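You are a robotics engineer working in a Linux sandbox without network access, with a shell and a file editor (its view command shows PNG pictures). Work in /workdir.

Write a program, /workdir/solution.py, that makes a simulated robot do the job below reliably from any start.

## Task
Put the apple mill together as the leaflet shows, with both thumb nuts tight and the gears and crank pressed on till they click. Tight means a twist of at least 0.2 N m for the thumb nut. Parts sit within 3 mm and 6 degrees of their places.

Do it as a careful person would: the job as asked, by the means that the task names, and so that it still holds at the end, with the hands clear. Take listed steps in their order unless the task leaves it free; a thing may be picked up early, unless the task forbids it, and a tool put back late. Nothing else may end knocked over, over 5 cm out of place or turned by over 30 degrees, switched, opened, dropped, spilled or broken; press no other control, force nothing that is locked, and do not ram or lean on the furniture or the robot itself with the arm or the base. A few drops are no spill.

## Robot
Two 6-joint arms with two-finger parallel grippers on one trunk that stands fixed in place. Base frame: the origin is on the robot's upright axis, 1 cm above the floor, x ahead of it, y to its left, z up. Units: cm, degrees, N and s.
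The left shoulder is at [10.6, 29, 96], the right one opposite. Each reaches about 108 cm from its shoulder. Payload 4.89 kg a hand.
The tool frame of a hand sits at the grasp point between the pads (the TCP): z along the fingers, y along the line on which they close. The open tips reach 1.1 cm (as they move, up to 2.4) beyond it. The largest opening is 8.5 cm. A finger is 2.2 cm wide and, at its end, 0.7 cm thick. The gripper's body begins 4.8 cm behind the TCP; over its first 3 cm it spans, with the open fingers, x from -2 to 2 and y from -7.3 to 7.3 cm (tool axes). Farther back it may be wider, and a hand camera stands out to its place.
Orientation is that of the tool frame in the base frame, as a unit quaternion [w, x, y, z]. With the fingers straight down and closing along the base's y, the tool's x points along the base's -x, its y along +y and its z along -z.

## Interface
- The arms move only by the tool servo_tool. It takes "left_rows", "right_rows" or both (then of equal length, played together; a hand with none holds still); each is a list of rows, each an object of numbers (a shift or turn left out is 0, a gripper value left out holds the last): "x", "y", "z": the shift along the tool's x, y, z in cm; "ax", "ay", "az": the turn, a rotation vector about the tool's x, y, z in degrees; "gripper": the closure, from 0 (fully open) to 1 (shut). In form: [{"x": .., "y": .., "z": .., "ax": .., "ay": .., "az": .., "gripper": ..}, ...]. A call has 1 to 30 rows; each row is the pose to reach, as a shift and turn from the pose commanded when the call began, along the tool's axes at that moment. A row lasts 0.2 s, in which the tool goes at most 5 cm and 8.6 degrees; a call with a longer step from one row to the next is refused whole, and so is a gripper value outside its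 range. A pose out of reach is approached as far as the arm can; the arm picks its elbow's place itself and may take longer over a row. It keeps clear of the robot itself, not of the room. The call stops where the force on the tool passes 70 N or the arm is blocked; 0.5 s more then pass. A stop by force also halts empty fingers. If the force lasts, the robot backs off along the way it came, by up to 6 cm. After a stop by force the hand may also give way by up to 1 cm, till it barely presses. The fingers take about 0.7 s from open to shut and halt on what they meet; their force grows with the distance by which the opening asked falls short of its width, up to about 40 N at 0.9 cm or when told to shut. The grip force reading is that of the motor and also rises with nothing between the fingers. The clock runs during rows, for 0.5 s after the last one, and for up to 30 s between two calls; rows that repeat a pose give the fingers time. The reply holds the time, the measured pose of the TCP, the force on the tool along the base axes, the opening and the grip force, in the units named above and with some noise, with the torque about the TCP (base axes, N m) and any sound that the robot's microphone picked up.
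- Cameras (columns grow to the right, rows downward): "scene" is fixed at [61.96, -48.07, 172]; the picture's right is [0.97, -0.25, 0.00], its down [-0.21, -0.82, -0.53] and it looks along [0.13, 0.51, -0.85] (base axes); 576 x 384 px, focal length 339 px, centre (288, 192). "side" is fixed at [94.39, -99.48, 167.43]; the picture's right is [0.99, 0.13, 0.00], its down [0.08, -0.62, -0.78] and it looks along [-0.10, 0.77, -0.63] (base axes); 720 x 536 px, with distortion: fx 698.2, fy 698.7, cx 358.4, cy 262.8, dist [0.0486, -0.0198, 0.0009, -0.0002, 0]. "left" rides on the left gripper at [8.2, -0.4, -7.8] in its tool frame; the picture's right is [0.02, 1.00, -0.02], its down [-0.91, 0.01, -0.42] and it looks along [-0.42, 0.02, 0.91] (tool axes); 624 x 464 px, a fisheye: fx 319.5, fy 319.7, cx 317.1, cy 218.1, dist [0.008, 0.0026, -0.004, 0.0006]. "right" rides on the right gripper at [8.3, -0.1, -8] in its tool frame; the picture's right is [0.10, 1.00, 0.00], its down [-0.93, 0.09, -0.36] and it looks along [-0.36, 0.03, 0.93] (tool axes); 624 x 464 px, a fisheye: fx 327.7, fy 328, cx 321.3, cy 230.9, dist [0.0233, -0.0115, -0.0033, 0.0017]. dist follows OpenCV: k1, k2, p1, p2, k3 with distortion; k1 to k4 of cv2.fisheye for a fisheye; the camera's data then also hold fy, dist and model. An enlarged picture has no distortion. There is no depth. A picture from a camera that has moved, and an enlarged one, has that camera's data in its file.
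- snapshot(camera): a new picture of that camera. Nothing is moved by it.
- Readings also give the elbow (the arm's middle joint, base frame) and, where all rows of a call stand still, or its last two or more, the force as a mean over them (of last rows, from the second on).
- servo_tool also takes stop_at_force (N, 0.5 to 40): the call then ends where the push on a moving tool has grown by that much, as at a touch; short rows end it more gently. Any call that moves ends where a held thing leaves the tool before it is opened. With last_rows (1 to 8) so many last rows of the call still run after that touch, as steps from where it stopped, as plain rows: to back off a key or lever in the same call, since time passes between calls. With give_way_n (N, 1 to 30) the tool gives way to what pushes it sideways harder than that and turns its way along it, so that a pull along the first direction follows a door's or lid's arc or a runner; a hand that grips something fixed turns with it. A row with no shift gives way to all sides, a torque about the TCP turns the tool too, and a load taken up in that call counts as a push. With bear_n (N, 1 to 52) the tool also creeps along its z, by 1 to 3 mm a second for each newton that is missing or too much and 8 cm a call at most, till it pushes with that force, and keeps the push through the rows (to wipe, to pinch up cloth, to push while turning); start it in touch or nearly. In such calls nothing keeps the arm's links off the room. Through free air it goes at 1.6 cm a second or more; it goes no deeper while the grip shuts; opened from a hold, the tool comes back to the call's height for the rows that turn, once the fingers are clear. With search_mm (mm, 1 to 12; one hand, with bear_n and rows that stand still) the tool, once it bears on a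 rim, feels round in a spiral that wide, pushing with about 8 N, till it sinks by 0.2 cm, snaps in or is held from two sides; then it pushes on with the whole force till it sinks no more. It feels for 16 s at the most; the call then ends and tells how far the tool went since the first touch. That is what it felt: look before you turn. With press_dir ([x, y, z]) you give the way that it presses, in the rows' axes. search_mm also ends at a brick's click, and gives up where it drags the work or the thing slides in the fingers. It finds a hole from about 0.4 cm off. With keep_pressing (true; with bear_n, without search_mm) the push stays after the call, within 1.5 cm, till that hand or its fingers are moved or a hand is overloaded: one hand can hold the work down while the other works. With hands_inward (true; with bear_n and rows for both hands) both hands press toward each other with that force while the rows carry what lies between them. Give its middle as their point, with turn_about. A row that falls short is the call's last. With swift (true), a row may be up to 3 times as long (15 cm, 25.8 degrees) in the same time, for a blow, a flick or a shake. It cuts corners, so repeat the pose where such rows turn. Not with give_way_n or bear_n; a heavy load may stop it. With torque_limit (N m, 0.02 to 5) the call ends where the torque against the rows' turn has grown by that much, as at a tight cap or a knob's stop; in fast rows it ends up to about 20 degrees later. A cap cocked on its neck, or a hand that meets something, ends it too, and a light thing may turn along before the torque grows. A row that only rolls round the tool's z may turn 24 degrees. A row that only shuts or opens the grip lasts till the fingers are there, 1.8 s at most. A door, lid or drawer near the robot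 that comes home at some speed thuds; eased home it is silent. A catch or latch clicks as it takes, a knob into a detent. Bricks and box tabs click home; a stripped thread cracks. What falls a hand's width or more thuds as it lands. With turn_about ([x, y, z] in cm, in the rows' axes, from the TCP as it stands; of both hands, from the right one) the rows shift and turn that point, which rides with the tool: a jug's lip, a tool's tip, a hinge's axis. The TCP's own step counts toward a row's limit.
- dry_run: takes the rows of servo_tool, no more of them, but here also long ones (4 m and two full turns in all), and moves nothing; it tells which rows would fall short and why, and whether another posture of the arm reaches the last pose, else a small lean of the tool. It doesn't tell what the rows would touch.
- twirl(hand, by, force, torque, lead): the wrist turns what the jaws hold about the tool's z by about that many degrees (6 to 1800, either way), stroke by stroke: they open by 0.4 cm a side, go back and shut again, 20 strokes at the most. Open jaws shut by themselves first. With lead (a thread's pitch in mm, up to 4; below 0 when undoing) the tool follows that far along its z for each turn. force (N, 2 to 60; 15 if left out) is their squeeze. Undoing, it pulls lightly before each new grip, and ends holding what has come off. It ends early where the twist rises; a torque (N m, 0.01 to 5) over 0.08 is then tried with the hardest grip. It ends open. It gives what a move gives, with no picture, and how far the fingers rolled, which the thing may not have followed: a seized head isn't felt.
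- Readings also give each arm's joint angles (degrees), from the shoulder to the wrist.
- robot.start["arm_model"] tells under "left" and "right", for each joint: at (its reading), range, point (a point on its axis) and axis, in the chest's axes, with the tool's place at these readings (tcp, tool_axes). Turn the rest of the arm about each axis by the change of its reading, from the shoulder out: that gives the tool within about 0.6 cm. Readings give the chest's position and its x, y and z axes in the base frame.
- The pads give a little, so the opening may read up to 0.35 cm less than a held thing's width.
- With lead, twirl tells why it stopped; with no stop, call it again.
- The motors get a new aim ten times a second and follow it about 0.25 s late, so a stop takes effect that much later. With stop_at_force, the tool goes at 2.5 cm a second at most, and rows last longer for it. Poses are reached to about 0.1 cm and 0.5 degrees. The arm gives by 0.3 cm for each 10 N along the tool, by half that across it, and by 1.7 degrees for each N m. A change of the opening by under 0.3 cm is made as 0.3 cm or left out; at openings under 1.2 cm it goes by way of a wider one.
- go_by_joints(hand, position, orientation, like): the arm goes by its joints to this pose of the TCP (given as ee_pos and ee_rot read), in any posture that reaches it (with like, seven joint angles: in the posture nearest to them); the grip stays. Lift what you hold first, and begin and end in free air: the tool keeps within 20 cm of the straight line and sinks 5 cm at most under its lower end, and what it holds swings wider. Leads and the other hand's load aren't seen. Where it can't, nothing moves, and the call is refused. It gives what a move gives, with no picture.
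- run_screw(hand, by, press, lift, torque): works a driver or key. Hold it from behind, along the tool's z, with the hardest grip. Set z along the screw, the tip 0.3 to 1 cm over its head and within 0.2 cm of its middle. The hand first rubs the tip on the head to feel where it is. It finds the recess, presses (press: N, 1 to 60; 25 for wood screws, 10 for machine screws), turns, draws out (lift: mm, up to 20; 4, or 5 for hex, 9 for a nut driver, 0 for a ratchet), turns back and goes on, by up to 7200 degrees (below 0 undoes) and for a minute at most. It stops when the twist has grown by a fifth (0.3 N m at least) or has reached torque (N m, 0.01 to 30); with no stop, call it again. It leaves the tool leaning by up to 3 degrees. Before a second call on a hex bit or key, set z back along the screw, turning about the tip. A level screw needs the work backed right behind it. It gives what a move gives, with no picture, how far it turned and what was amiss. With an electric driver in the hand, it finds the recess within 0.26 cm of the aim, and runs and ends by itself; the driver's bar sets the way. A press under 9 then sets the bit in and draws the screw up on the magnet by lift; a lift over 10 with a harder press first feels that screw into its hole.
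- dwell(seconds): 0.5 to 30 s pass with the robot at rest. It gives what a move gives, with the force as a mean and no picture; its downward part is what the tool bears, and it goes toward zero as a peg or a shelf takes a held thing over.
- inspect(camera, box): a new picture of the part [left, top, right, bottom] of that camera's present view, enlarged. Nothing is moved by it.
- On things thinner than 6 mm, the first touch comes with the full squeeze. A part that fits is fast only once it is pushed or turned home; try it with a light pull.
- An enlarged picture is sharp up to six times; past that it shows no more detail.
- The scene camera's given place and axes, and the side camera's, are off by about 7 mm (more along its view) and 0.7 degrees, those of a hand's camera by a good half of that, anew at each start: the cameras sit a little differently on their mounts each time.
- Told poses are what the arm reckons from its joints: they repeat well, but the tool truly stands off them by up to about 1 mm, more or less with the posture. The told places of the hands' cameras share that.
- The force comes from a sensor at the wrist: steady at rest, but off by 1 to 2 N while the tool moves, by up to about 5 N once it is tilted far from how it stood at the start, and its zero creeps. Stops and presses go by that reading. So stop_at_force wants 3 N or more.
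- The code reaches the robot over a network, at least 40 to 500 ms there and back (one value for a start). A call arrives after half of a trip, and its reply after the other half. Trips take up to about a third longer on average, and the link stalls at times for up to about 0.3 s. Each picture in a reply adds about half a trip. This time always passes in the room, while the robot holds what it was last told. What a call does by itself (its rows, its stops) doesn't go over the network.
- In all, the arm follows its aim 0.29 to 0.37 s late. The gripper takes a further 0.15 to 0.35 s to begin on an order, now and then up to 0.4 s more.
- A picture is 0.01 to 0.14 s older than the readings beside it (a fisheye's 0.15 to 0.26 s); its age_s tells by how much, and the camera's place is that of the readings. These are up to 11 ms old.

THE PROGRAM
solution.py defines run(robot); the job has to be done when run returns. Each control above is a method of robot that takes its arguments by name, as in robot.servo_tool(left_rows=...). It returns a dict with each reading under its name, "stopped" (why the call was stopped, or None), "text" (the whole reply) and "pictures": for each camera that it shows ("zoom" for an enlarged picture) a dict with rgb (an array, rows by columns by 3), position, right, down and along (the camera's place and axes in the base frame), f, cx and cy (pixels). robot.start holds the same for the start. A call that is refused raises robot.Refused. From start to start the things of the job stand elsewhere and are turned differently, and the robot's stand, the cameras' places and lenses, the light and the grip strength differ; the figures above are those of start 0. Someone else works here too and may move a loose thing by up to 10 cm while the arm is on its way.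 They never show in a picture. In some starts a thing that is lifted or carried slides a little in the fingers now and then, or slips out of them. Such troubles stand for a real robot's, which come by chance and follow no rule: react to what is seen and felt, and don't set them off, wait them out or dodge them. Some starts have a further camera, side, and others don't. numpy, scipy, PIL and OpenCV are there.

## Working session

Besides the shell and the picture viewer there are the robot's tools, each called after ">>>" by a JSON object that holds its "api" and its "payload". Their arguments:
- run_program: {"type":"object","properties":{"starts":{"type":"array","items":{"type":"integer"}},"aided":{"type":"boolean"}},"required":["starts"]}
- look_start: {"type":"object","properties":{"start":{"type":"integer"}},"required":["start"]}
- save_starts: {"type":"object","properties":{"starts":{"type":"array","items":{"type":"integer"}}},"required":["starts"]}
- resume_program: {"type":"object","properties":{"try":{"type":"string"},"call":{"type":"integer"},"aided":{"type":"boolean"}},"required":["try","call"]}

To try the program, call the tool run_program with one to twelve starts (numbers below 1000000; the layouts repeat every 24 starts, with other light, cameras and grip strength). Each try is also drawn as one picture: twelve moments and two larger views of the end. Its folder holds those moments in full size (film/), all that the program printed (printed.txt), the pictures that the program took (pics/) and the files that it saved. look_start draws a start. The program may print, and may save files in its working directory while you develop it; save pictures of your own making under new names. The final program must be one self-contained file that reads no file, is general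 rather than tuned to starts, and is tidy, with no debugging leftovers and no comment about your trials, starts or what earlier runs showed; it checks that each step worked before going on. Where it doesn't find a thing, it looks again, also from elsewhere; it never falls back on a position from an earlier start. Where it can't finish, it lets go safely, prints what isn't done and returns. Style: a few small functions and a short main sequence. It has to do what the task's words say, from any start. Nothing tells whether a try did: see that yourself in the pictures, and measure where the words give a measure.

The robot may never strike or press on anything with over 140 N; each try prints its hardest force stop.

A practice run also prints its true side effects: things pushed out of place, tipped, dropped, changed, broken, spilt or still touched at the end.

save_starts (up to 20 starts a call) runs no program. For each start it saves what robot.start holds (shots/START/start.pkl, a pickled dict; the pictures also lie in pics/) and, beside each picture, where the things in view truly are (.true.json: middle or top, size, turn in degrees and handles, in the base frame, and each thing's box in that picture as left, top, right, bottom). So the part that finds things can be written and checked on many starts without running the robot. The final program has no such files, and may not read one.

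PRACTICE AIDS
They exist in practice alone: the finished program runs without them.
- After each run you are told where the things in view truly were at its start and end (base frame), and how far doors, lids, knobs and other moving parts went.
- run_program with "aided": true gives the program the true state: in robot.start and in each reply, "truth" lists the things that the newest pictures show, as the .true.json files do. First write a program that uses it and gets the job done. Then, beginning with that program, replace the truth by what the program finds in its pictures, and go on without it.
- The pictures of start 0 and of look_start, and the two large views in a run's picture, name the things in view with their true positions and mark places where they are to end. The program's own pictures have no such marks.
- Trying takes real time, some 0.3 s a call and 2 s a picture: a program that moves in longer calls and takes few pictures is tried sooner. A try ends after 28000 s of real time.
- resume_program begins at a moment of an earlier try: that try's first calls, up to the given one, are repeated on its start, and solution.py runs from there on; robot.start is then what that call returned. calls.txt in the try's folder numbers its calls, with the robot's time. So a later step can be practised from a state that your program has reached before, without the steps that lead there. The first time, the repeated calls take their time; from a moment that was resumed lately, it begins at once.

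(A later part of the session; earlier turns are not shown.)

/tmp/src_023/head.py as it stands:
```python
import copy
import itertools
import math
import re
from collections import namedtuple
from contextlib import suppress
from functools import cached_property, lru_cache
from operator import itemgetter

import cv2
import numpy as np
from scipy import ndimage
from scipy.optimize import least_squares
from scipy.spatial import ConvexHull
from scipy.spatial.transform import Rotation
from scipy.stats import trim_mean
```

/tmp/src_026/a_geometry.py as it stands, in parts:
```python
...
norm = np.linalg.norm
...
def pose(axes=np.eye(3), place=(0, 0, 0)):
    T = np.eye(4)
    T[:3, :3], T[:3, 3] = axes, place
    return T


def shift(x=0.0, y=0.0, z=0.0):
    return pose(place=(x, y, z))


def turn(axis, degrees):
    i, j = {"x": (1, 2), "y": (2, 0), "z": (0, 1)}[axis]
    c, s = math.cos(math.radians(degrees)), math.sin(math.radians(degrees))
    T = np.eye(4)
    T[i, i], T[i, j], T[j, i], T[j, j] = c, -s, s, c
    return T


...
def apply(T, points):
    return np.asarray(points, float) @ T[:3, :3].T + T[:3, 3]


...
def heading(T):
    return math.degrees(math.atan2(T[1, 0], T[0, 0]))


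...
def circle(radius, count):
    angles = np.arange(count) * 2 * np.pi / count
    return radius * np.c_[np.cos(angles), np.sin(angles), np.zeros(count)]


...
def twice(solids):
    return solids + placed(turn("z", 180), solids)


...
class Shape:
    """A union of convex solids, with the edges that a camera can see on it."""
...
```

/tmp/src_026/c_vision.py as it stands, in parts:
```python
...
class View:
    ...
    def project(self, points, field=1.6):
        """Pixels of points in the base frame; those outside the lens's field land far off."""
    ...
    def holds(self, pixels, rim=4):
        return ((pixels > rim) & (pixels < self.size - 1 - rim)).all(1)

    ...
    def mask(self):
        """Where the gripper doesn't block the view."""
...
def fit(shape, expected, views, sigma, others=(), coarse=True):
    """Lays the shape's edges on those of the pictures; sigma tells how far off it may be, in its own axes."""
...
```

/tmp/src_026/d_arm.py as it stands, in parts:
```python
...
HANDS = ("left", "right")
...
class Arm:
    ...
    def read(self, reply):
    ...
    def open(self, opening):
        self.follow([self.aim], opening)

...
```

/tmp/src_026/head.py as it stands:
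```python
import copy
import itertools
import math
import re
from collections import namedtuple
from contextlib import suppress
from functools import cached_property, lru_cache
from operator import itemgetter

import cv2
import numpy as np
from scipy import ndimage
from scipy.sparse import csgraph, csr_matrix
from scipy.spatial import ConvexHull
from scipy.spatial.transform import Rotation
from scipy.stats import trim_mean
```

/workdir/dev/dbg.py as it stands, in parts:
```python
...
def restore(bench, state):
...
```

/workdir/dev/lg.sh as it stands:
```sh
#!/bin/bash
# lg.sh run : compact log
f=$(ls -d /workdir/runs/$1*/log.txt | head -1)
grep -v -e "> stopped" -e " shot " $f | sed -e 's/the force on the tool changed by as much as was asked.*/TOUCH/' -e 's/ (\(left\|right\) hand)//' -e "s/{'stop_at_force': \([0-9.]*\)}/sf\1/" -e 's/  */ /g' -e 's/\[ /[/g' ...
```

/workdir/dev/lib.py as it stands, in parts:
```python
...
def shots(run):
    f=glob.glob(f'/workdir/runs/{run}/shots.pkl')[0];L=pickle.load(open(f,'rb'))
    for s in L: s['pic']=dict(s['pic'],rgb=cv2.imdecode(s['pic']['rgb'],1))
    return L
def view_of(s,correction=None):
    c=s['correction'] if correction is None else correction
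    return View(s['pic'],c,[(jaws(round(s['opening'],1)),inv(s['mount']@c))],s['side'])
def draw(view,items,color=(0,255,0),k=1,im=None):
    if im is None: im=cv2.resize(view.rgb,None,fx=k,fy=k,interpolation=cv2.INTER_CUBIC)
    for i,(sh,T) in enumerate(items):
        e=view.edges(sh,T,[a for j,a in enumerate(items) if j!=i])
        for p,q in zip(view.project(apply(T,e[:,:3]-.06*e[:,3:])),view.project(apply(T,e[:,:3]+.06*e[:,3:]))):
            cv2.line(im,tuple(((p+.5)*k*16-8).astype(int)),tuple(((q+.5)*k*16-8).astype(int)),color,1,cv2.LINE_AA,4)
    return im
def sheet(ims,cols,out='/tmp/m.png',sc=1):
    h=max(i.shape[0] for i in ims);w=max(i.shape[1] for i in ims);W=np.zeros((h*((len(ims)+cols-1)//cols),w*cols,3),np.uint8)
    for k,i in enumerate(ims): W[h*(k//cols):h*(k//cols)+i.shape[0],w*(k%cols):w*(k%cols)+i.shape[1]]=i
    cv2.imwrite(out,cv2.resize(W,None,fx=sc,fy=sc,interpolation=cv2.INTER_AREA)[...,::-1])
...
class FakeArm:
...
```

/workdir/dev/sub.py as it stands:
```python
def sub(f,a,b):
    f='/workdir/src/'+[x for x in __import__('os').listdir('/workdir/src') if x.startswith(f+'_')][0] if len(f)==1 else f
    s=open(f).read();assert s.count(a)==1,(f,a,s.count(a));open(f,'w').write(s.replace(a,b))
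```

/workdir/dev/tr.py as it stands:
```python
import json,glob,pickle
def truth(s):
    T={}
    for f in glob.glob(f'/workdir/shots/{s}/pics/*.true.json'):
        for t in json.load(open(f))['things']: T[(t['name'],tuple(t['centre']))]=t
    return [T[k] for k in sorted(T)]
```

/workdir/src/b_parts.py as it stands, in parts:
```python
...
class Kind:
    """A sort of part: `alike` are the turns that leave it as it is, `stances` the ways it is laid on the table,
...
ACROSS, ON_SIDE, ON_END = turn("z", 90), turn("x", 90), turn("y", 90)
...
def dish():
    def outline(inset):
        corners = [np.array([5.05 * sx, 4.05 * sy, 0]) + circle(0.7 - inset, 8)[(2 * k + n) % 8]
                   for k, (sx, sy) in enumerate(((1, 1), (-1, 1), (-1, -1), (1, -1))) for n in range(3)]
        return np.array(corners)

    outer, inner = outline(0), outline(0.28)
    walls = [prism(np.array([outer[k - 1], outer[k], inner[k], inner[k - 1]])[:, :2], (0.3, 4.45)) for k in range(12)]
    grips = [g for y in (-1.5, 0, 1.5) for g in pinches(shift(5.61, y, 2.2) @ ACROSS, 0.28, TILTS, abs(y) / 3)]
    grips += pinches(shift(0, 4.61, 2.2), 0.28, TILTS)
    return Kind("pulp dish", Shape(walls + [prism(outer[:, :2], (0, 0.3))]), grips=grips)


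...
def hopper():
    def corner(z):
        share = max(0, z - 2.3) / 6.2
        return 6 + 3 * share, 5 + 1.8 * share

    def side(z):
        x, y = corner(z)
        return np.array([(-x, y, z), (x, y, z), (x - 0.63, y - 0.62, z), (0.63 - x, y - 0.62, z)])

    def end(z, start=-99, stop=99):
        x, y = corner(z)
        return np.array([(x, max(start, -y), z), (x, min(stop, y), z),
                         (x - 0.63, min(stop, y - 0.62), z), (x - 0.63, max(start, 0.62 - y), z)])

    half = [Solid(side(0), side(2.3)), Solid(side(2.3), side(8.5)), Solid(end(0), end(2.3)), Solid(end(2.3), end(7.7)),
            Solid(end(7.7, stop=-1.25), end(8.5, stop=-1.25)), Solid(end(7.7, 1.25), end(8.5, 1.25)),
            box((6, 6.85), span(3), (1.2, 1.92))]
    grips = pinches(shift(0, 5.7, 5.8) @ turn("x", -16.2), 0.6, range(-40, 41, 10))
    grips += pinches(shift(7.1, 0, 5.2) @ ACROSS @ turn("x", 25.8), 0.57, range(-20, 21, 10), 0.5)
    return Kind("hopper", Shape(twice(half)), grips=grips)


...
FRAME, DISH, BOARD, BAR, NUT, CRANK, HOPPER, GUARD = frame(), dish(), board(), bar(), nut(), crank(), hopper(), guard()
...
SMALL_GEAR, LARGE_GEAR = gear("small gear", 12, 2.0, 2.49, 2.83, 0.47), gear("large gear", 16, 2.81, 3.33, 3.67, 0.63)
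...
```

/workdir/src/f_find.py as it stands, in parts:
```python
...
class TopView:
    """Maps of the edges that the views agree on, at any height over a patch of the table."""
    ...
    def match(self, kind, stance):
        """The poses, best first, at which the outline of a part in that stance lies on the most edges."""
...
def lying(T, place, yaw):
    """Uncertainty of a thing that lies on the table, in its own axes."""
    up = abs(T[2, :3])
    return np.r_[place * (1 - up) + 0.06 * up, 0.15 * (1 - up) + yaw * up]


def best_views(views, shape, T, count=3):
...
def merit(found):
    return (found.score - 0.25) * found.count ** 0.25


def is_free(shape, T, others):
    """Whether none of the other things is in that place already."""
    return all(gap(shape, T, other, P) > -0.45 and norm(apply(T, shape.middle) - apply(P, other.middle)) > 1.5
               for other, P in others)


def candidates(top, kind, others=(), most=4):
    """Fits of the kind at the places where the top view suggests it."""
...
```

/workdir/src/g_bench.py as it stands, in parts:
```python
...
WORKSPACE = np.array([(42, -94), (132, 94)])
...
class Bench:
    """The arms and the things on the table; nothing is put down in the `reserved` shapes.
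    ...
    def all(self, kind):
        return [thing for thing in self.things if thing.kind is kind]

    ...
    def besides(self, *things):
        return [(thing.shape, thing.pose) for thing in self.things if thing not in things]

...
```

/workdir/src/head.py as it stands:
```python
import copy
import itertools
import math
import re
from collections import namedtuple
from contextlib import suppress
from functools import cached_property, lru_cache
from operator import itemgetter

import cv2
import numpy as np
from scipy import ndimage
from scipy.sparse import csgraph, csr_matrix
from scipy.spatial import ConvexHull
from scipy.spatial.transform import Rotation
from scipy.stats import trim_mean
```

>>> {"api": "run_program", "payload": {"starts": [3,9], "aided": true}}

```text
start 3: the program ran to its end; ended at 511 s after 212 calls; force stops 0; side effects: ac idle was dropped, not set down; ac drive was dropped, not set down; ac nut1 was dropped, not set down; ac big was dropped, not set down; ac side0 was dropped, not set down; ac nut0 was dropped, not set down; picture: runs/027_start3/film.png
truly, at the start (base frame, cm): mill frame middle [72.5, 26.3, 80.3], turned -170.0 degrees; pulp dish middle [78.3, 46.9, 75.4], turned 82.0 degrees; long roller middle [85.0, 1.3, 77.1], turned -67.0 degrees; short roller middle [82.5, 10.0, 77.1], turned -67.0 degrees; scraper board middle [52.9, 46.8, 77.5], turned -61.0 degrees; bearing bar middle [80.7, -7.3, 73.7], turned 11.0 degrees; scraper board middle [60.4, 56.5, 77.5], turned -89.0 degrees; bearing bar middle [85.3, -13.2, 73.7], turned 17.0 degrees; hopper middle [75.7, 65.7, 77.4], turned 174.0 degrees; finger guard middle [57.8, 75.5, 74.2], turned 121.0 degrees; large gear middle [78.8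, -25.5, 74.5], turned -175.0 degrees; small gear middle [64.4, 4.7, 74.5], turned 107.0 degrees; crank middle [66.3, -18.0, 74.3], turned 144.0 degrees; thumb nut middle [56.0, 23.1, 74.1], turned 127.0 degrees; thumb nut middle [60.5, -11.7, 74.1], turned 161.0 degrees; roller rest middle [84.8, 6.0, 75.2], turned -67.0 degrees
truly, at the end (base frame, cm):

start 9: the program ran to its end; ended at 559 s after 211 calls; force stops 0; side effects: ac crank on the floor; ac side0 was dropped, not set down; ac side1 was dropped, not set down; ac small was dropped, not set down; ac nut1 was dropped, not set down; ac drive was dropped, not set down; picture: runs/027_start9/film.png
truly, at the start (base frame, cm): mill frame middle [82.0, 15.7, 81.8], turned -81.0 degrees; pulp dish middle [70.6, 33.5, 77.0], turned -151.0 degrees; long roller middle [97.2, 39.1, 78.7], turned -47.0 degrees; short roller middle [91.9, 46.4, 78.7], turned -47.0 degrees; scraper board middle [66.8, 42.2, 79.1], turned -65.0 degrees; bearing bar middle [104.2, -28.6, 75.3], turned 156.0 degrees; scraper board middle [68.7, 50.5, 79.1], turned -86.0 degrees; bearing bar middle [101.6, -18.8, 75.3], turned 25.0 degrees; hopper middle [99.3, -3.7, 79.0], turned 22.0 degrees; finger guard middle [79.5, 65.6, 75.8], turned -62.0 degrees; large gear middle [87.7, -24.9, 76.1], turned 9.0 degrees; small gear middle [79.9, -8.0, 76.1], turned -57.0 degrees; crank middle [77.3, -34.0, 75.9], turned 49.0 degrees; thumb nut middle [65.1, 10.1, 75.7], turned -35.0 degrees; thumb nut middle [77.0, -17.3, 75.7], turned 73.0 degrees
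truly, at the end (base frame, cm): mill frame middle [82.0, 15.7, 81.8], turned -81.0 degrees; pulp dish middle [71.0, 33.5, 77.0], turned -150.0 degrees; long roller middle [97.6, 39.1, 78.7], turned -46.0 degrees; short roller middle [92.1, 46.3, 78.7], turned -46.0 degrees; scraper board middle [66.8, 42.2, 79.1], turned -65.0 degrees; bearing bar middle [108.1, -21.1, 76.3], turned 151.0 degrees; scraper board middle [68.6, 50.5, 79.1], turned -87.0 degrees; bearing bar middle [101.6, -18.8, 75.3], turned 25.0 degrees; hopper middle [98.0, -4.2, 79.0], turned 22.0 degrees; finger guard middle [79.4, 65.5, 75.8], turned -57.0 degrees; large gear middle [86.8, -25.2, 76.1], turned 10.0 degrees; small gear middle [80.0, -8.0, 76.1], turned -74.0 degrees; crank middle [46.7, -108.9, 1.9], turned 93.0 degrees; thumb nut middle [65.1, 10.1, 75.7], turned -38.0 degrees; thumb nut middle [75.9, -17.7, 75.9], turned 92.0 degrees
```

```bash
cd /workdir && for r in 027_start3 027_start9; do dev/lg.sh $r 200 | grep -e " plan " -e found -e TROUBLE -e checkpoint -e "left the" -e Error | sed -n '/checkpoint/,$p' | cut -c1-110; done
```

```text
 87 checkpoint 34 survey
 87 plan pulp dish left .0 direct [78.23 46.77 73.28] tool z [. 0 -1.] [. 0 -1.]
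 117 plan long roller left .1 direct [86.54 1.88 77.19] tool z [.05 -.12 -.99] [.05 -.12 -.99]
 133 plan short roller left .2 direct [82.95 10.15 77.15] tool z [-.05 .12 -.99] [-.05 .12 -.99]
 145 plan scraper board left .0 direct [52.93 46.8 73.27] tool z [. 0 -1.] [. 0 -1.]
 158 plan scraper board left .0 direct [60.42 56.42 73.22] tool z [0 . -1.] [0 . -1.]
 169 plan bearing bar right .0 direct [85.3 -13.25 73.2] tool z [. 0 -1.] [. 0 -1.]
 187 plan bearing bar left 1.1 direct [80.69 -7.4 73.18] tool z [.17 .03 -.98] [.17 .03 -.98]
 208 plan thumb nut left .0 direct [60.47 -11.7 73.18] tool z [. . -1.] [. . -1.]
 223 plan thumb nut left .0 direct [56.06 22.98 73.16] tool z [0 0 -1.] [0 0 -1.]
 237 plan small gear left .0 direct [64.41 4.58 73.17] tool z [0 . -1.] [0 . -1.]
 249 plan large gear right .0 direct [78.82 -25.53 73.19] tool z [0 . -1.] [0 . -1.]
 267 plan crank left .0 direct [67.03 -22.14 74.48] tool z [.03 -.02 -1.] [.03 -.02 -1.]
 286 plan hopper left .6 direct [75.69 65.61 73.24] tool z [-.03 -.28 -.96] [-.03 -.28 -.96]
 303 plan finger guard left .0 direct [57.82 75.36 73.19] tool z [0 . -1.] [0 . -1.]
 382 found finger guard .72 [55.64 74.36 73.18] 124
 382 found pulp dish .56 [78.53 47.78 73.23] 84
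 385 found roller .59 [86.16 1.81 77.18] -69
 385 found roller .58 [82.99 10.1 77.18] 110
 387 found scraper board .68 [60.38 56.44 73.19] 91
 387 found scraper board .68 [52.83 46.79 73.2] 119
 389 found crank .63 [66.75 -19.85 74.46] -120
 391 found large gear .53 [78.76 -26.55 73.17] 6
 392 found small gear .97 [110.68 78.95 75.99] -5
 393 found bearing bar .85 [85.32 -13.1 73.17] 16
 393 found bearing bar .84 [83.28 -20.85 73.17] 1
 394 found thumb nut .63 [97.66 77.67 73.2] 1
 394 found thumb nut .53 [59.4 -9.62 73.17] 0
 394 checkpoint 182 survey
 469 found finger guard .63 [55.66 74.34 75.34] -56
 470 found pulp dish .58 [78.54 47.74 73.19] 83
 472 found roller .6 [86.19 1.79 77.11] -69
 472 found roller .59 [83.07 10.16 77.2] -69
 474 found scraper board .73 [52.85 46.78 73.19] 120
 474 found scraper board .68 [60.37 56.43 73.16] 91
 476 found crank .66 [66.72 -19.86 74.45] -119
 478 found large gear .54 [78.73 -26.55 73.19] 6
 479 found small gear .59 [64.33 4.64 73.15] 17
 480 found bearing bar .85 [83.28 -20.87 73.17] 1
 480 found bearing bar .85 [85.29 -13.12 73.17] 16
 482 found thumb nut .64 [60.22 -10.14 73.74] 153
 482 found thumb nut .99 [110.26 77.25 73.78] 14
 482 checkpoint 212 survey
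 90 checkpoint 34 survey
 90 plan pulp dish left .0 direct [70.69 33.56 74.76] tool z [. 0 -1.] [. 0 -1.]
 122 plan long roller left .5 direct [98.42 40.13 78.66] tool z [.21 .03 -.98] [.21 .03 -.98]
 138 plan short roller left .0 direct [92.38 46.84 78.66] tool z [. . -1.] [. . -1.]
 152 plan scraper board left .0 direct [66.82 42.17 74.67] tool z [0 . -1.] [0 . -1.]
 165 plan scraper board left .0 direct [68.72 50.57 74.69] tool z [0 0 -1.] [0 0 -1.]
 177 plan bearing bar right 2.1 direct [104.25 -28.7 74.69] tool z [.46 -.21 -.87] [.46 -.21 -.87]
 198 plan bearing bar right 1.9 direct [101.69 -18.92 74.67] tool z [.31 .15 -.94] [.31 .15 -.94]
 205 TROUBLE the fingers met something on their way to the bearing bar
 213 plan thumb nut right .0 direct [77.06 -17.43 74.68] tool z [. . -1.] [. . -1.]
 230 plan thumb nut left .0 direct [65.16 10.07 74.65] tool z [. 0 -1.] [. 0 -1.]
 250 plan small gear right .0 direct [80.01 -8.05 74.66] tool z [0 0 -1.] [0 0 -1.]
 269 plan large gear right .0 direct [87.71 -25. 74.7] tool z [. . -1.] [. . -1.]
 282 plan crank right .0 direct [73.28 -34.48 76.] tool z [-.02 -.02 -1.] [-.02 -.02 -1.]
 298 plan hopper right 2.0 direct [99.39 -3.78 74.67] tool z [.41 .16 -.9] [.41 .16 -.9]
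 314 plan finger guard left .0 direct [79.49 65.66 74.69] tool z [. . -1.] [. . -1.]
 400 found hopper .69 [98.12 -4.33 74.69] 22
 402 found finger guard .78 [79.47 65.6 74.71] 123
 403 found pulp dish .53 [71.02 33.47 74.8] 30
 405 found roller .64 [92.55 46.63 78.67] 134
 405 found roller .6 [98.75 40.12 78.66] 134
 407 found scraper board .74 [66.85 42.2 74.75] 115
 407 found scraper board .72 [68.67 50.49 74.68] 93
 409 found crank .43 [65.2 10.11 74.68] 12
 411 found large gear .58 [86.79 -25.32 74.69] 9
 412 found small gear .58 [80.09 -8.13 74.64] 16
 414 found bearing bar .56 [78.73 27.63 75.53] 9
 414 found thumb nut .7 [76.72 -17.47 75.35] -147
 414 checkpoint 181 survey
 487 found hopper .7 [98.18 -4.3 74.62] 22
 490 found finger guard .77 [79.48 65.65 74.67] 123
 490 found pulp dish .51 [71.02 33.46 74.77] 30
 493 found roller .65 [98.87 40.22 78.66] 134
 493 found roller .62 [92.57 46.65 78.68] 134
 495 found scraper board .73 [66.81 42.2 74.68] 115
 495 found scraper board .71 [68.67 50.53 74.68] 93
 499 found large gear .58 [86.78 -25.33 74.7] 9
 501 found small gear .59 [80.1 -8.12 74.65] 16
 502 found bearing bar .46 [83.77 28.48 75.56] 9
 502 found thumb nut .82 [65.18 10.04 74.66] 0
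 502 found thumb nut .67 [76.78 -17.72 75.33] -179
 502 checkpoint 211 survey
```

View /workdir/runs/027_start9/film.png

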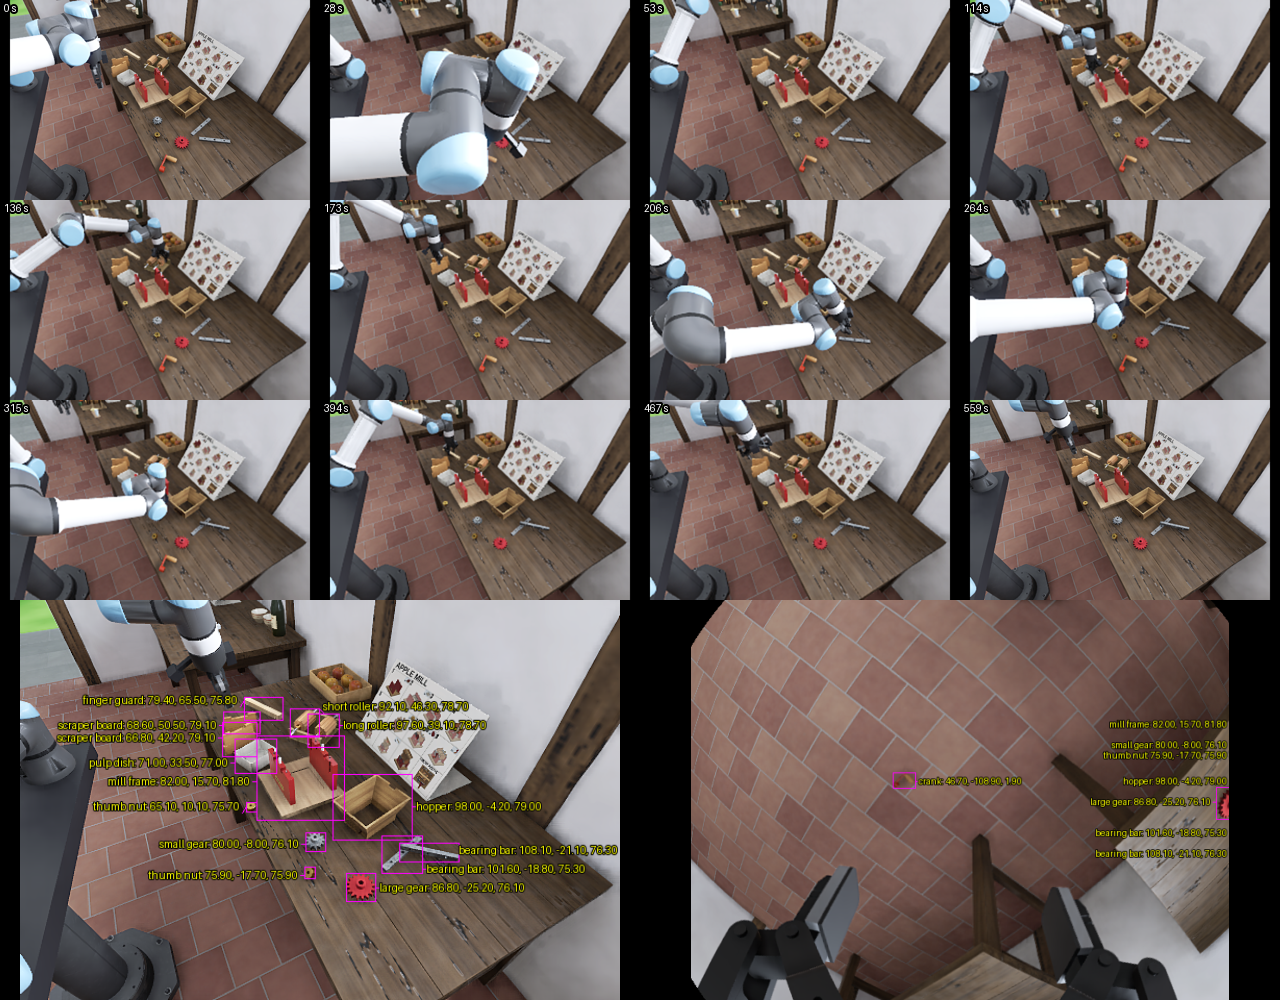

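```bash
cd /workdir && cat > dev/surveys.py <<'EOF'
exec(open('/workdir/dev/lib.py').read())
def surveys(run):
    """(call, views, truth, state) of each survey of the run"""
    d=glob.glob(f'/workdir/runs/{run}*')[0];L=shots(d.split('/')[-1]);S=pickle.load(open(d+'/states.pkl','rb'))['states'];out=[]
    for call,st in S.items():
        if st['tag']!='survey' or st.get('tabletop') is None: continue
        G=[s for s in L if s['call']<=call][-14:];c={h:a['correction'] for h,a in zip(HANDS,st['arms'])}
        tr={(t['name'],tuple(t['centre'])):t for s in G for t in s['truth'] or []}
        out.append((call,[view_of(s,c[s['side']]) for s in G],list(tr.values()),st))
    return out
def bench_of(st):
    b=Bench.__new__(Bench);b.arms=[FakeArm(s) for s in HANDS];b.handled=None;b.reserved=[];restore(b,st);return b
EOF
cat > /tmp/t.py <<'EOF'
exec(open('/workdir/dev/surveys.py').read())
call,views,tr,st=surveys('027_start3')[-1]
for t in tr: print(t['name'],t['centre'],t['yaw'],t.get('tilt'))
sheet([v.rgb for v in views[7:13]],3,sc=.7)
EOF
python3 /tmp/t.py
```

```text
(no output)
```

View /tmp/m.png

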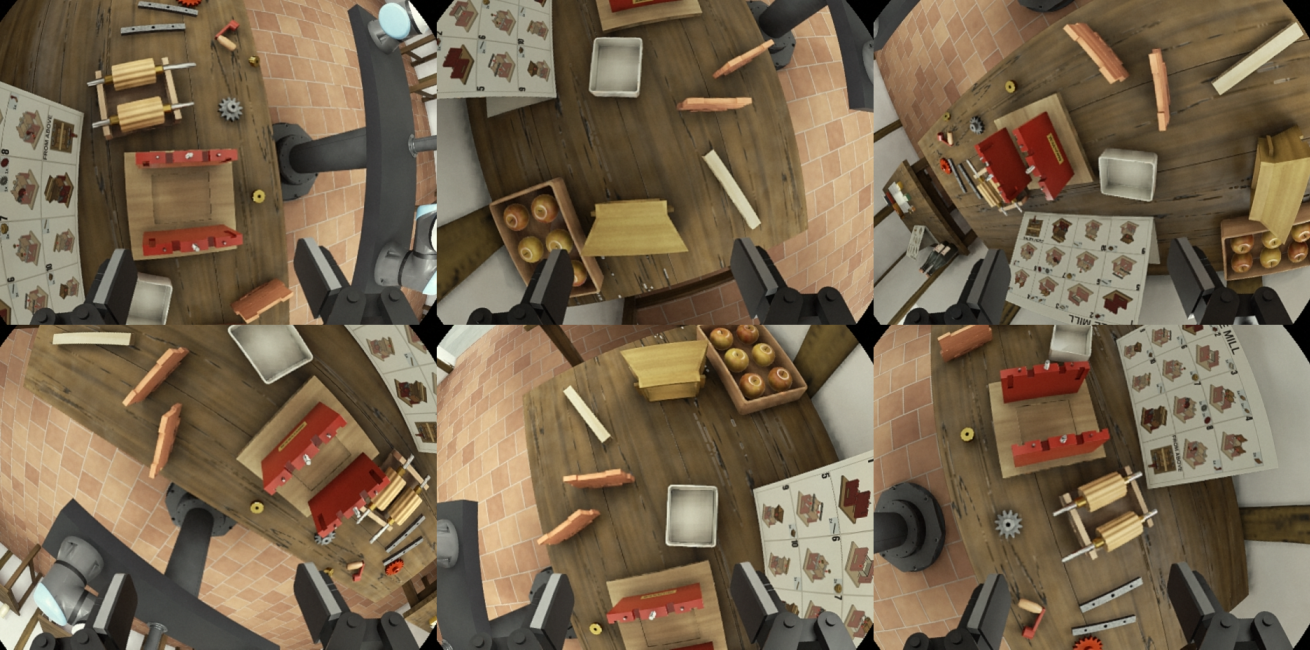

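```bash
cd /workdir && cat > /tmp/e.py <<'EOF'
exec(open('dev/sub.py').read())
sub('b','''    return Kind("hopper", Shape(twice(half)), grips=grips)''','''    return Kind("hopper", Shape(twice(half)), grips=grips, falls=[turn("x", 78), turn("y", 71.9)])''')
sub('b','''(0, 0.3))]), grips=grips)''','''(0, 0.3))]), grips=grips, falls=[ON_SIDE, ON_END])''')
EOF
python3 /tmp/e.py; cat > /tmp/t.py <<'EOF'
exec(open('/workdir/dev/surveys.py').read())
E=np.unique(ConvexHull(HOPPER.shape.corners).equations.round(3),axis=0);print([(e.tolist(),round(math.degrees(math.acos(-e[2])),1)) for e in E if e[0]>=0 and e[1]>=0])
print([len(s['truth'] or []) for s in shots('027_start3')])
for call,views,tr,st in surveys('027_start3')[1:]:
    b=bench_of(st);top=TopView(views,*WORKSPACE,b.table)
    for kind in (NUT,SMALL_GEAR,GUARD,HOPPER):
        others=b.besides(*b.all(kind));t=time.time();C=candidates(top,kind,others,6);print(kind.name,round(time.time()-t,1))
        for f in C[:7]: print('  ',round(merit(f),2),round(f.score,2),f.count,apply(f.pose,kind.shape.middle).round(1),f.pose[2,:3].round(1))
EOF
python3 /tmp/t.py
```

```text
[([0.0, 0.0, -1.0, -0.0], 0.0), ([-0.0, -0.0, 1.0, -8.5], 180.0), ([0.0, 0.978, -0.207, -4.892], 78.1), ([0.816, -0.0, -0.578, -4.896], 54.7), ([0.917, 0.173, -0.36, -6.367], 68.9), ([0.959, 0.0, -0.283, -6.232], 73.6)]
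[16, 16, 15, 15, 15, 15, 15, 16, 15, 16, 16, 15, 16, 16, 16, 16, 16, 16, 16, 15, 16, 16, 16, 0, 0, 0, 0, 0, 0, 0, 0, 0, 0, 0, 0, 0, 0, 0, 0, 0, 0, 0, 0, 0, 0, 0, 0, 0, 0, 0, 0, 0, 0, 0, 0, 0, 0, 0]
thumb nut 1.9
   1.22 0.63 107 [97.7 77.7 74.2] [-0. -0.  1.]
   1.15 0.53 279 [59.4 -9.6 74.2] [0. 0. 1.]
   1.14 0.61 101 [97.7 78.  74.4] [-0.8  0.1  0.6]
   0.93 0.48 288 [64.1  5.2 74.4] [-0.8  0.1  0.6]
   0.86 0.49 156 [97.5 77.7 74.2] [-0.  0. -1.]
   0.86 0.44 407 [59.4 -9.6 74.2] [ 0.  0. -1.]
   0.85 0.44 398 [64.   5.  74.2] [-0. -0. -1.]
small gear 2.7
   1.93 0.97 52 [109.8  78.7  75. ] [-0.7  0.2 -0.7]
   1.81 0.97 40 [109.3  80.4  75. ] [-0.7  0.2 -0.7]
   1.76 0.98 34 [108.5  83.2  75. ] [-0.7  0.2 -0.7]
   1.75 0.57 932 [64.3  4.6 74.6] [-0.  0.  1.]
   0.48 0.34 877 [64.6  5.4 74.6] [ 0.  0. -1.]
   0.43 0.35 377 [110.   69.7  75.1] [-0.7  0.2 -0.7]
   0.19 0.29 322 [96.  76.8 76. ] [-1.   0.3  0. ]
finger guard 2.6
   2.28 0.72 540 [55.6 74.4 74.3] [ 0. -0.  1.]
   1.72 0.59 649 [55.6 74.4 74.3] [-0. -0. -1.]
   1.46 0.55 569 [55.7 74.4 74.3] [-0.  1. -0.]
   1.46 0.54 627 [57.  72.3 74.3] [-0. -0. -1.]
   1.39 0.53 588 [55.7 74.4 74.3] [0. 1. 0.]
   0.54 0.36 564 [53.7 73.  74.3] [ 0.  1. -0.]
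   0.13 0.28 528 [94.1 28.2 74.4] [-0.  1.  0.]
hopper 7.3
   0.68 0.37 1165 [95.6 79.2 77.4] [-0.  0.  1.]
   0.45 0.33 1167 [96.8 77.3 77.4] [-0.  0.  1.]
   0.26 0.29 1417 [93.6 84.5 77.5] [ 0. -0.  1.]
   0.14 0.27 1001 [101.   62.4  77.4] [-0. -0.  1.]
   0.1 0.27 1111 [99.3 77.9 77.4] [ 0. -0.  1.]
   -0.03 0.24 735 [76.7 47.9 80.6] [-1.  -0.   0.3]
   -0.19 0.22 1128 [88.7 23.8 78.9] [0.  1.  0.2]
thumb nut 1.8
   1.66 0.64 340 [59.6 -9.7 74.4] [-0.8  0.1  0.6]
   1.29 0.99 9 [111.   77.4  74.4] [-0.8  0.   0.6]
   1.22 0.55 281 [59.4 -9.6 74.2] [ 0. -0.  1.]
   0.76 0.42 374 [59.6 -9.6 74.6] [-1. -0. -0.]
   0.65 0.41 300 [ 93.1 -80.1  74.4] [-0.8  0.1  0.6]
   0.65 0.41 262 [97.6 77.7 74.2] [-0.  0.  1.]
   0.64 0.39 404 [59.9 -9.8 74.2] [ 0. -0. -1.]
small gear 3.4
   1.82 0.59 850 [64.3  4.6 74.6] [-0.  0.  1.]
   0.79 0.4 882 [64.3  4.6 74.6] [-0. -0. -1.]
   0.34 0.31 829 [78.  90.3 74.9] [-0.7  0.2 -0.7]
   0.18 0.28 826 [68.5 90.2 75. ] [-0.7  0.1 -0.7]
   0.17 0.28 648 [95.9 76.9 76. ] [-1.   0.3 -0. ]
   0.15 0.29 229 [93.7 71.  75.8] [-1.   0.3 -0.1]
   0.15 0.28 836 [80.2 90.2 75. ] [-0.7  0.1 -0.7]
finger guard 3.4
   2.37 0.78 386 [55.7 74.3 74.2] [ 0. -0.  1.]
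   1.92 0.64 581 [55.7 74.3 74.2] [-0. -0. -1.]
   1.86 0.65 464 [55.6 74.2 74.4] [ 0.  1. -0.]
   1.82 0.62 587 [57.1 72.3 74.2] [ 0. -0. -1.]
   1.53 0.58 480 [59.1 69.3 74.2] [-0. -0.  1.]
   1.53 0.57 528 [55.6 74.3 74.3] [0. 1. 0.]
   1.5 0.57 467 [57.  72.1 74.4] [-0.  1. -0.]
hopper 7.4
   0.47 0.33 1254 [98.6 76.7 77.5] [0. 0. 1.]
   0.17 0.28 1376 [96.9 76.2 77.4] [-0. -0.  1.]
   0.1 0.27 534 [101.   59.   80.5] [-1.   0.   0.3]
   -0.07 0.24 1018 [95.8 59.5 77.4] [-0.  0.  1.]
   -0.08 0.24 1409 [91.3 70.5 80.7] [-1.   0.   0.3]
   -0.2 0.22 1178 [88.9 22.7 79. ] [-0.   1.   0.2]
   -0.29 0.2 1303 [88.3 29.9 78.9] [-0.   1.   0.2]
```

```bash
cd /workdir && sed -i 's/turn("y", 71.9)/turn("y", 73.6)/' src/b_parts.py; cat > /tmp/t.py <<'EOF'
exec(open('/workdir/dev/surveys.py').read())
for call,views,tr,st in surveys('027_start3')[1:]:
    b=bench_of(st);top=TopView(views,*WORKSPACE,b.table)
    print([(t.kind.name,t.pose[:2,3].round().tolist()) for t in b.things if not t.kind.grips],b.tabletop[:3,3],heading(b.tabletop))
    for kind in (NUT,HOPPER,GUARD):
        others=b.besides(*b.all(kind))
        for S in kind.stances+kind.falls:
            print(kind.name,S[2,:3].round(1),len(outline(kind,S)),[(round(float(s),2),*apply(T,kind.shape.middle)[:2].round().astype(int).tolist(),'' if is_free(kind.shape,T,others) else 'x') for s,T in top.match(kind,S)[:8]])
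EOF
python3 /tmp/t.py | tr -d "',"
```

```text
[(leaflet [94.0 31.0]) (roller rest [85.0 6.0]) (apple crate [97.0 84.0])] [84.25 28.75 73.18] 14.45255470275879
thumb nut [0. 0. 1.] 63 [(0.39 97 77 ) (0.33 106 80 x) (0.32 104 88 x) (0.29 66 -20 x) (0.29 64 5 ) (0.28 60 67 x) (0.28 60 -10 ) (0.26 96 86 )]
thumb nut [-0.  0. -1.] 80 [(0.33 98 78 ) (0.32 79 -26 x) (0.27 66 -19 x) (0.26 106 80 x) (0.25 51 82 x) (0.24 92 -11 x) (0.24 104 88 x) (0.24 90 -21 x)]
thumb nut [-1.  0.  0.] 43 [(0.39 84 19 x) (0.39 66 -19 x) (0.37 64 15 x) (0.37 51 82 x) (0.37 66 -19 x) (0.34 74 24 x) (0.34 61 67 x) (0.34 96 81 )]
thumb nut [-0.8  0.   0.6] 20 [(0.53 66 -20 x) (0.53 66 -19 x) (0.47 84 18 x) (0.46 98 78 ) (0.45 98 77 ) (0.45 104 79 ) (0.44 96 76 ) (0.43 81 26 x)]
hopper [0. 0. 1.] 80 [(0.18 96 77 ) (0.17 95 79 ) (0.15 88 44 ) (0.15 94 85 ) (0.15 99 78 ) (0.14 101 62 ) (0.14 104 78 x) (0.14 81 -11 )]
hopper [0.  1.  0.2] 80 [(0.24 70 31 x) (0.22 98 45 x) (0.21 73 23 x) (0.21 75 32 x) (0.21 89 -89 ) (0.2 82 -9 x) (0.2 89 24 ) (0.2 84 -9 x)]
hopper [-1.   0.   0.3] 80 [(0.18 95 72 ) (0.18 69 42 ) (0.18 97 76 x) (0.18 77 48 ) (0.17 80 49 ) (0.17 83 70 ) (0.17 98 75 x) (0.16 89 15 x)]
finger guard [0. 0. 1.] 80 [(0.55 56 74 )]
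finger guard [0. 1. 0.] 80 [(0.47 56 74 ) (0.42 56 74 ) (0.3 101 72 x) (0.29 102 72 x) (0.29 94 28 ) (0.27 94 31 x) (0.27 54 73 ) (0.27 91 37 )]
finger guard [-1.  0.  0.] 28 [(0.38 93 49 x) (0.38 88 68 ) (0.36 67 62 ) (0.34 72 -5 ) (0.34 89 -37 ) (0.33 93 69 x) (0.32 87 72 ) (0.32 92 -39 )]
finger guard [-0.  0. -1.] 80 [(0.43 56 74 ) (0.37 57 72 ) (0.24 76 25 x)]
[(leaflet [94.0 31.0]) (roller rest [85.0 6.0]) (apple crate [97.0 84.0])] [84.25 28.75 73.18] 14.45255470275879
thumb nut [0. 0. 1.] 63 [(0.34 105 80 ) (0.29 66 -20 x) (0.27 60 -10 ) (0.27 78 -26 x) (0.26 61 67 x) (0.26 64 5 x) (0.25 84 18 x) (0.24 66 -12 x)]
thumb nut [-0.  0. -1.] 80 [(0.31 79 -26 x) (0.26 66 -19 x) (0.26 92 -11 x) (0.25 106 80 x) (0.25 66 -12 x) (0.25 60 -10 ) (0.25 64 5 x) (0.24 90 -21 x)]
thumb nut [-1.  0.  0.] 43 [(0.35 66 -19 x) (0.35 60 -10 ) (0.35 66 -19 x) (0.34 64 16 x) (0.34 95 47 x) (0.31 61 67 x) (0.31 95 36 x) (0.31 75 44 )]
thumb nut [-0.8  0.   0.6] 20 [(0.52 66 -19 x) (0.51 66 -20 x) (0.43 114 58 ) (0.43 96 14 x) (0.41 106 81 x) (0.41 104 78 ) (0.4 80 -2 x) (0.4 95 4 x)]
hopper [0. 0. 1.] 80 [(0.16 97 76 ) (0.15 73 30 x) (0.15 106 48 x) (0.15 96 46 x) (0.15 102 62 x) (0.14 83 8 x) (0.14 71 29 x) (0.14 74 23 x)]
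hopper [0.  1.  0.2] 80 [(0.21 73 23 x) (0.21 98 45 x) (0.21 100 23 x) (0.21 99 36 x) (0.2 100 26 x) (0.2 89 21 x) (0.2 83 4 x) (0.2 103 17 x)]
hopper [-1.   0.   0.3] 80 [(0.19 83 70 ) (0.18 83 11 x) (0.17 80 22 x) (0.17 96 -35 ) (0.16 90 8 x) (0.16 90 71 ) (0.16 76 40 x) (0.16 109 61 )]
finger guard [0. 0. 1.] 80 [(0.4 56 74 ) (0.33 82 27 x) (0.32 59 69 ) (0.29 70 36 x) (0.28 84 31 ) (0.28 84 28 ) (0.28 72 36 x) (0.27 72 27 x)]
finger guard [0. 1. 0.] 80 [(0.31 55 74 ) (0.31 56 74 ) (0.3 57 72 ) (0.3 95 22 x) (0.3 57 72 ) (0.29 59 69 ) (0.29 95 19 x) (0.29 94 24 )]
finger guard [-1.  0.  0.] 28 [(0.41 94 47 x) (0.39 95 -33 ) (0.36 75 64 ) (0.36 66 70 ) (0.34 87 49 ) (0.33 92 -43 ) (0.33 78 64 ) (0.32 95 67 )]
finger guard [-0.  0. -1.] 80 [(0.3 56 74 ) (0.29 57 72 ) (0.26 82 29 x) (0.25 74 28 x) (0.23 84 31 ) (0.23 72 36 x) (0.23 82 31 x) (0.23 62 56 x)]
```

```bash
cd /workdir && cat > /tmp/t.py <<'EOF'
exec(open('/workdir/dev/surveys.py').read())
call,views,tr,st=surveys('027_start3')[1]
b=bench_of(st);ims=[]
for v in views:
    p=v.project(np.array([[56,23,74.]]))[0]
    if v.holds(p[None],20): ims.append(cv2.resize(cv2.getRectSubPix(v.rgb,(100,100),tuple(p)),None,fx=3,fy=3,interpolation=cv2.INTER_CUBIC))
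sheet(ims[:4],4,'/tmp/a.png')
sheet([draw(views[k],b.besides()) for k in (8,11)],2,'/tmp/b.png')
sheet([cv2.imread('/tmp/a.png')[...,::-1],cv2.imread('/tmp/b.png')[...,::-1]],1)
EOF
python3 /tmp/t.py
```

```text
(no output)
```

View /tmp/m.png

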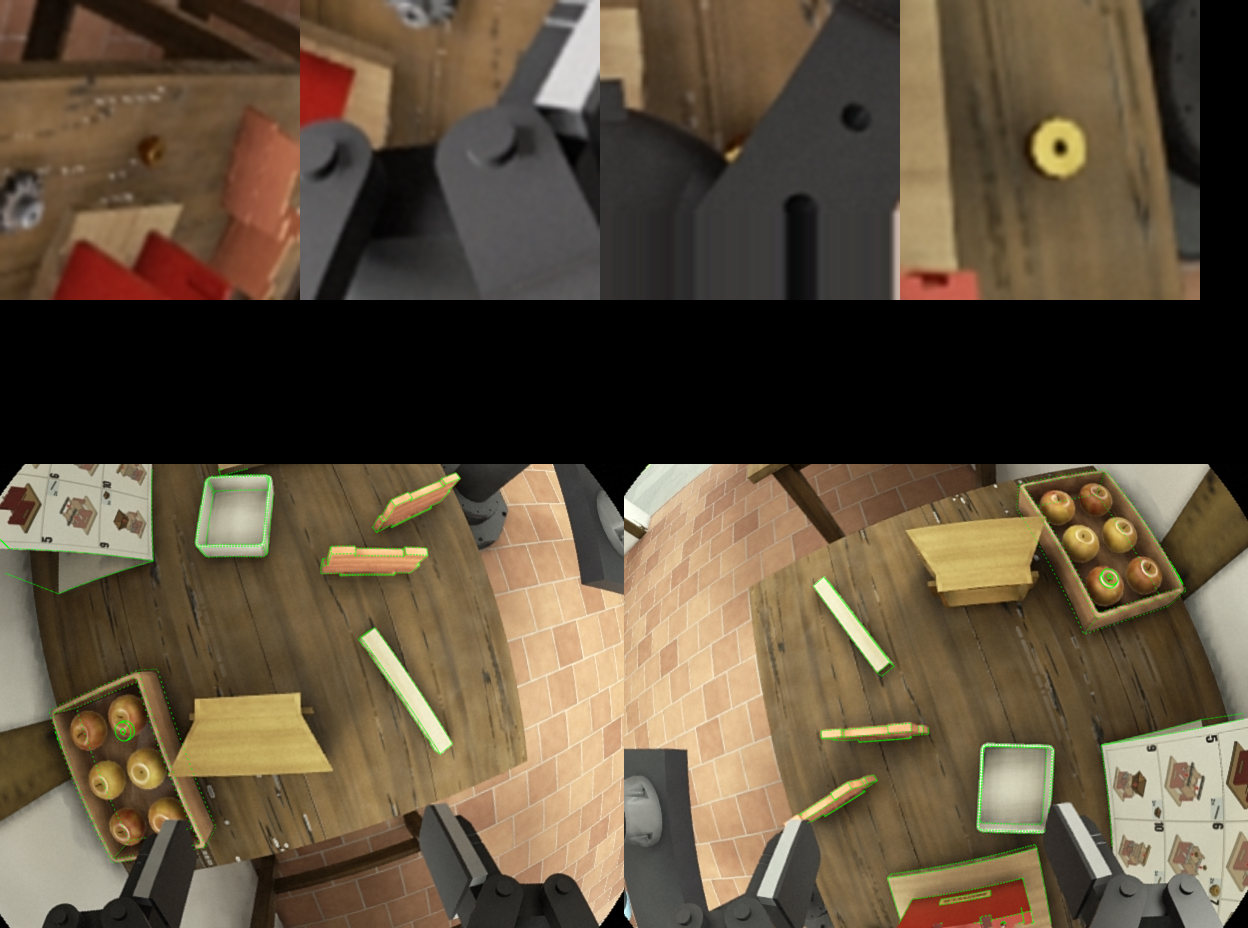

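```bash
cd /workdir && cat > /tmp/t.py <<'EOF'
exec(open('/workdir/dev/surveys.py').read())
ims=[]
for call,views,tr,st in surveys('027_start3'):
    b=bench_of(st);top=TopView(views,*WORKSPACE,b.table)
    for S in NUT.stances+NUT.falls[:1]:
        M=top.match(NUT,S);print([(i,round(float(s),2),T[:3,3].round(1)) for i,(s,T) in enumerate(M) if norm(T[:2,3]-(56,23))<3],len(M),M[0][0])
        T=shift(56,23,b.table)@S;V=best_views(views,NUT.shape,T);f=fit(NUT.shape,T,V,lying(T,.3,17));print(f.score,f.count,f.pose[:3,3])
    for v in V:
        p=v.project(np.array([[56,23,74.]]))[0];ims.append(cv2.resize(cv2.getRectSubPix(v.rgb,(60,60),tuple(p)),None,fx=4,fy=4,interpolation=cv2.INTER_CUBIC))
sheet(ims,3)
EOF
python3 /tmp/t.py
```

```text
[(1, 0.41, array([56. , 23. , 73.2]))] 3 0.6213555
0.621360802169093 210 [56.06 23.02 73.16]
[(1, 0.37, array([56. , 23. , 75.2]))] 5 0.4725629
0.5804355971683003 271 [56.01 23.14 75.2 ]
[] 16 0.39277968
0.5381343775402198 124 [56.   22.78 73.16]
[] 28 0.32767066
0.5974323030041098 147 [55.99 23.19 75.19]
[] 22 0.34389254
0.6140255289024015 210 [56.   23.02 73.16]
[(34, 0.18, array([55.8, 23.5, 75.2]))] 38 0.30701944
0.5814073812537592 271 [56.02 23.21 75.19]
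```

View /tmp/m.png

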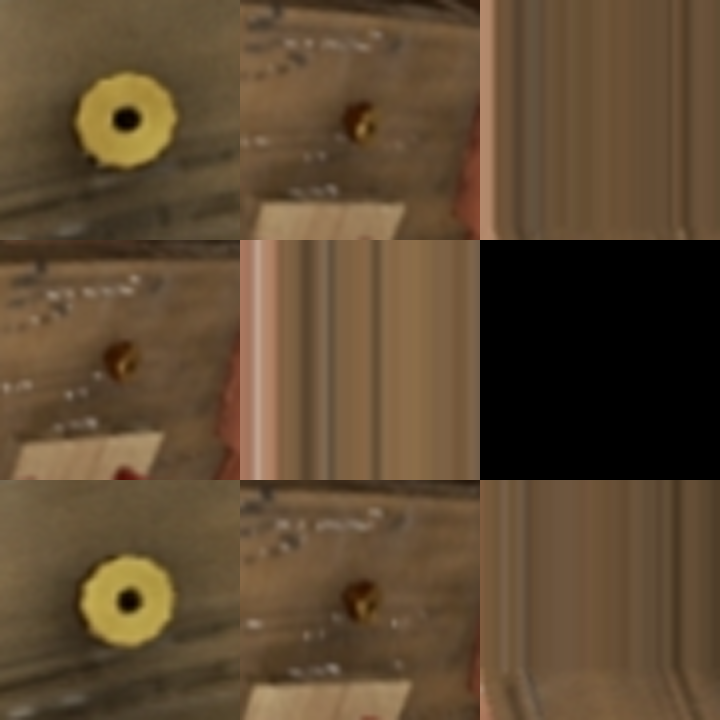

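```bash
cd /workdir && cat > /tmp/t.py <<'EOF'
exec(open('/workdir/dev/surveys.py').read())
call,views,tr,st=surveys('027_start3')[2]
ims=[]
for v in views:
    im=(v.rgb*(.4+.6*v.mask[...,None])).astype(np.uint8);p=v.project(np.array([[56,23,74.]]))[0];cv2.circle(im,tuple(p.astype(int)),14,(0,255,0),2);ims.append(im);print(v.mask.mean().round(2),end=' ')
sheet(ims,5,sc=.4)
EOF
python3 /tmp/t.py
```

```text
0.75 0.75 0.75 0.75 0.75 0.75 0.75 0.37 0.37 0.37 0.37 0.37 0.37 0.37 
```

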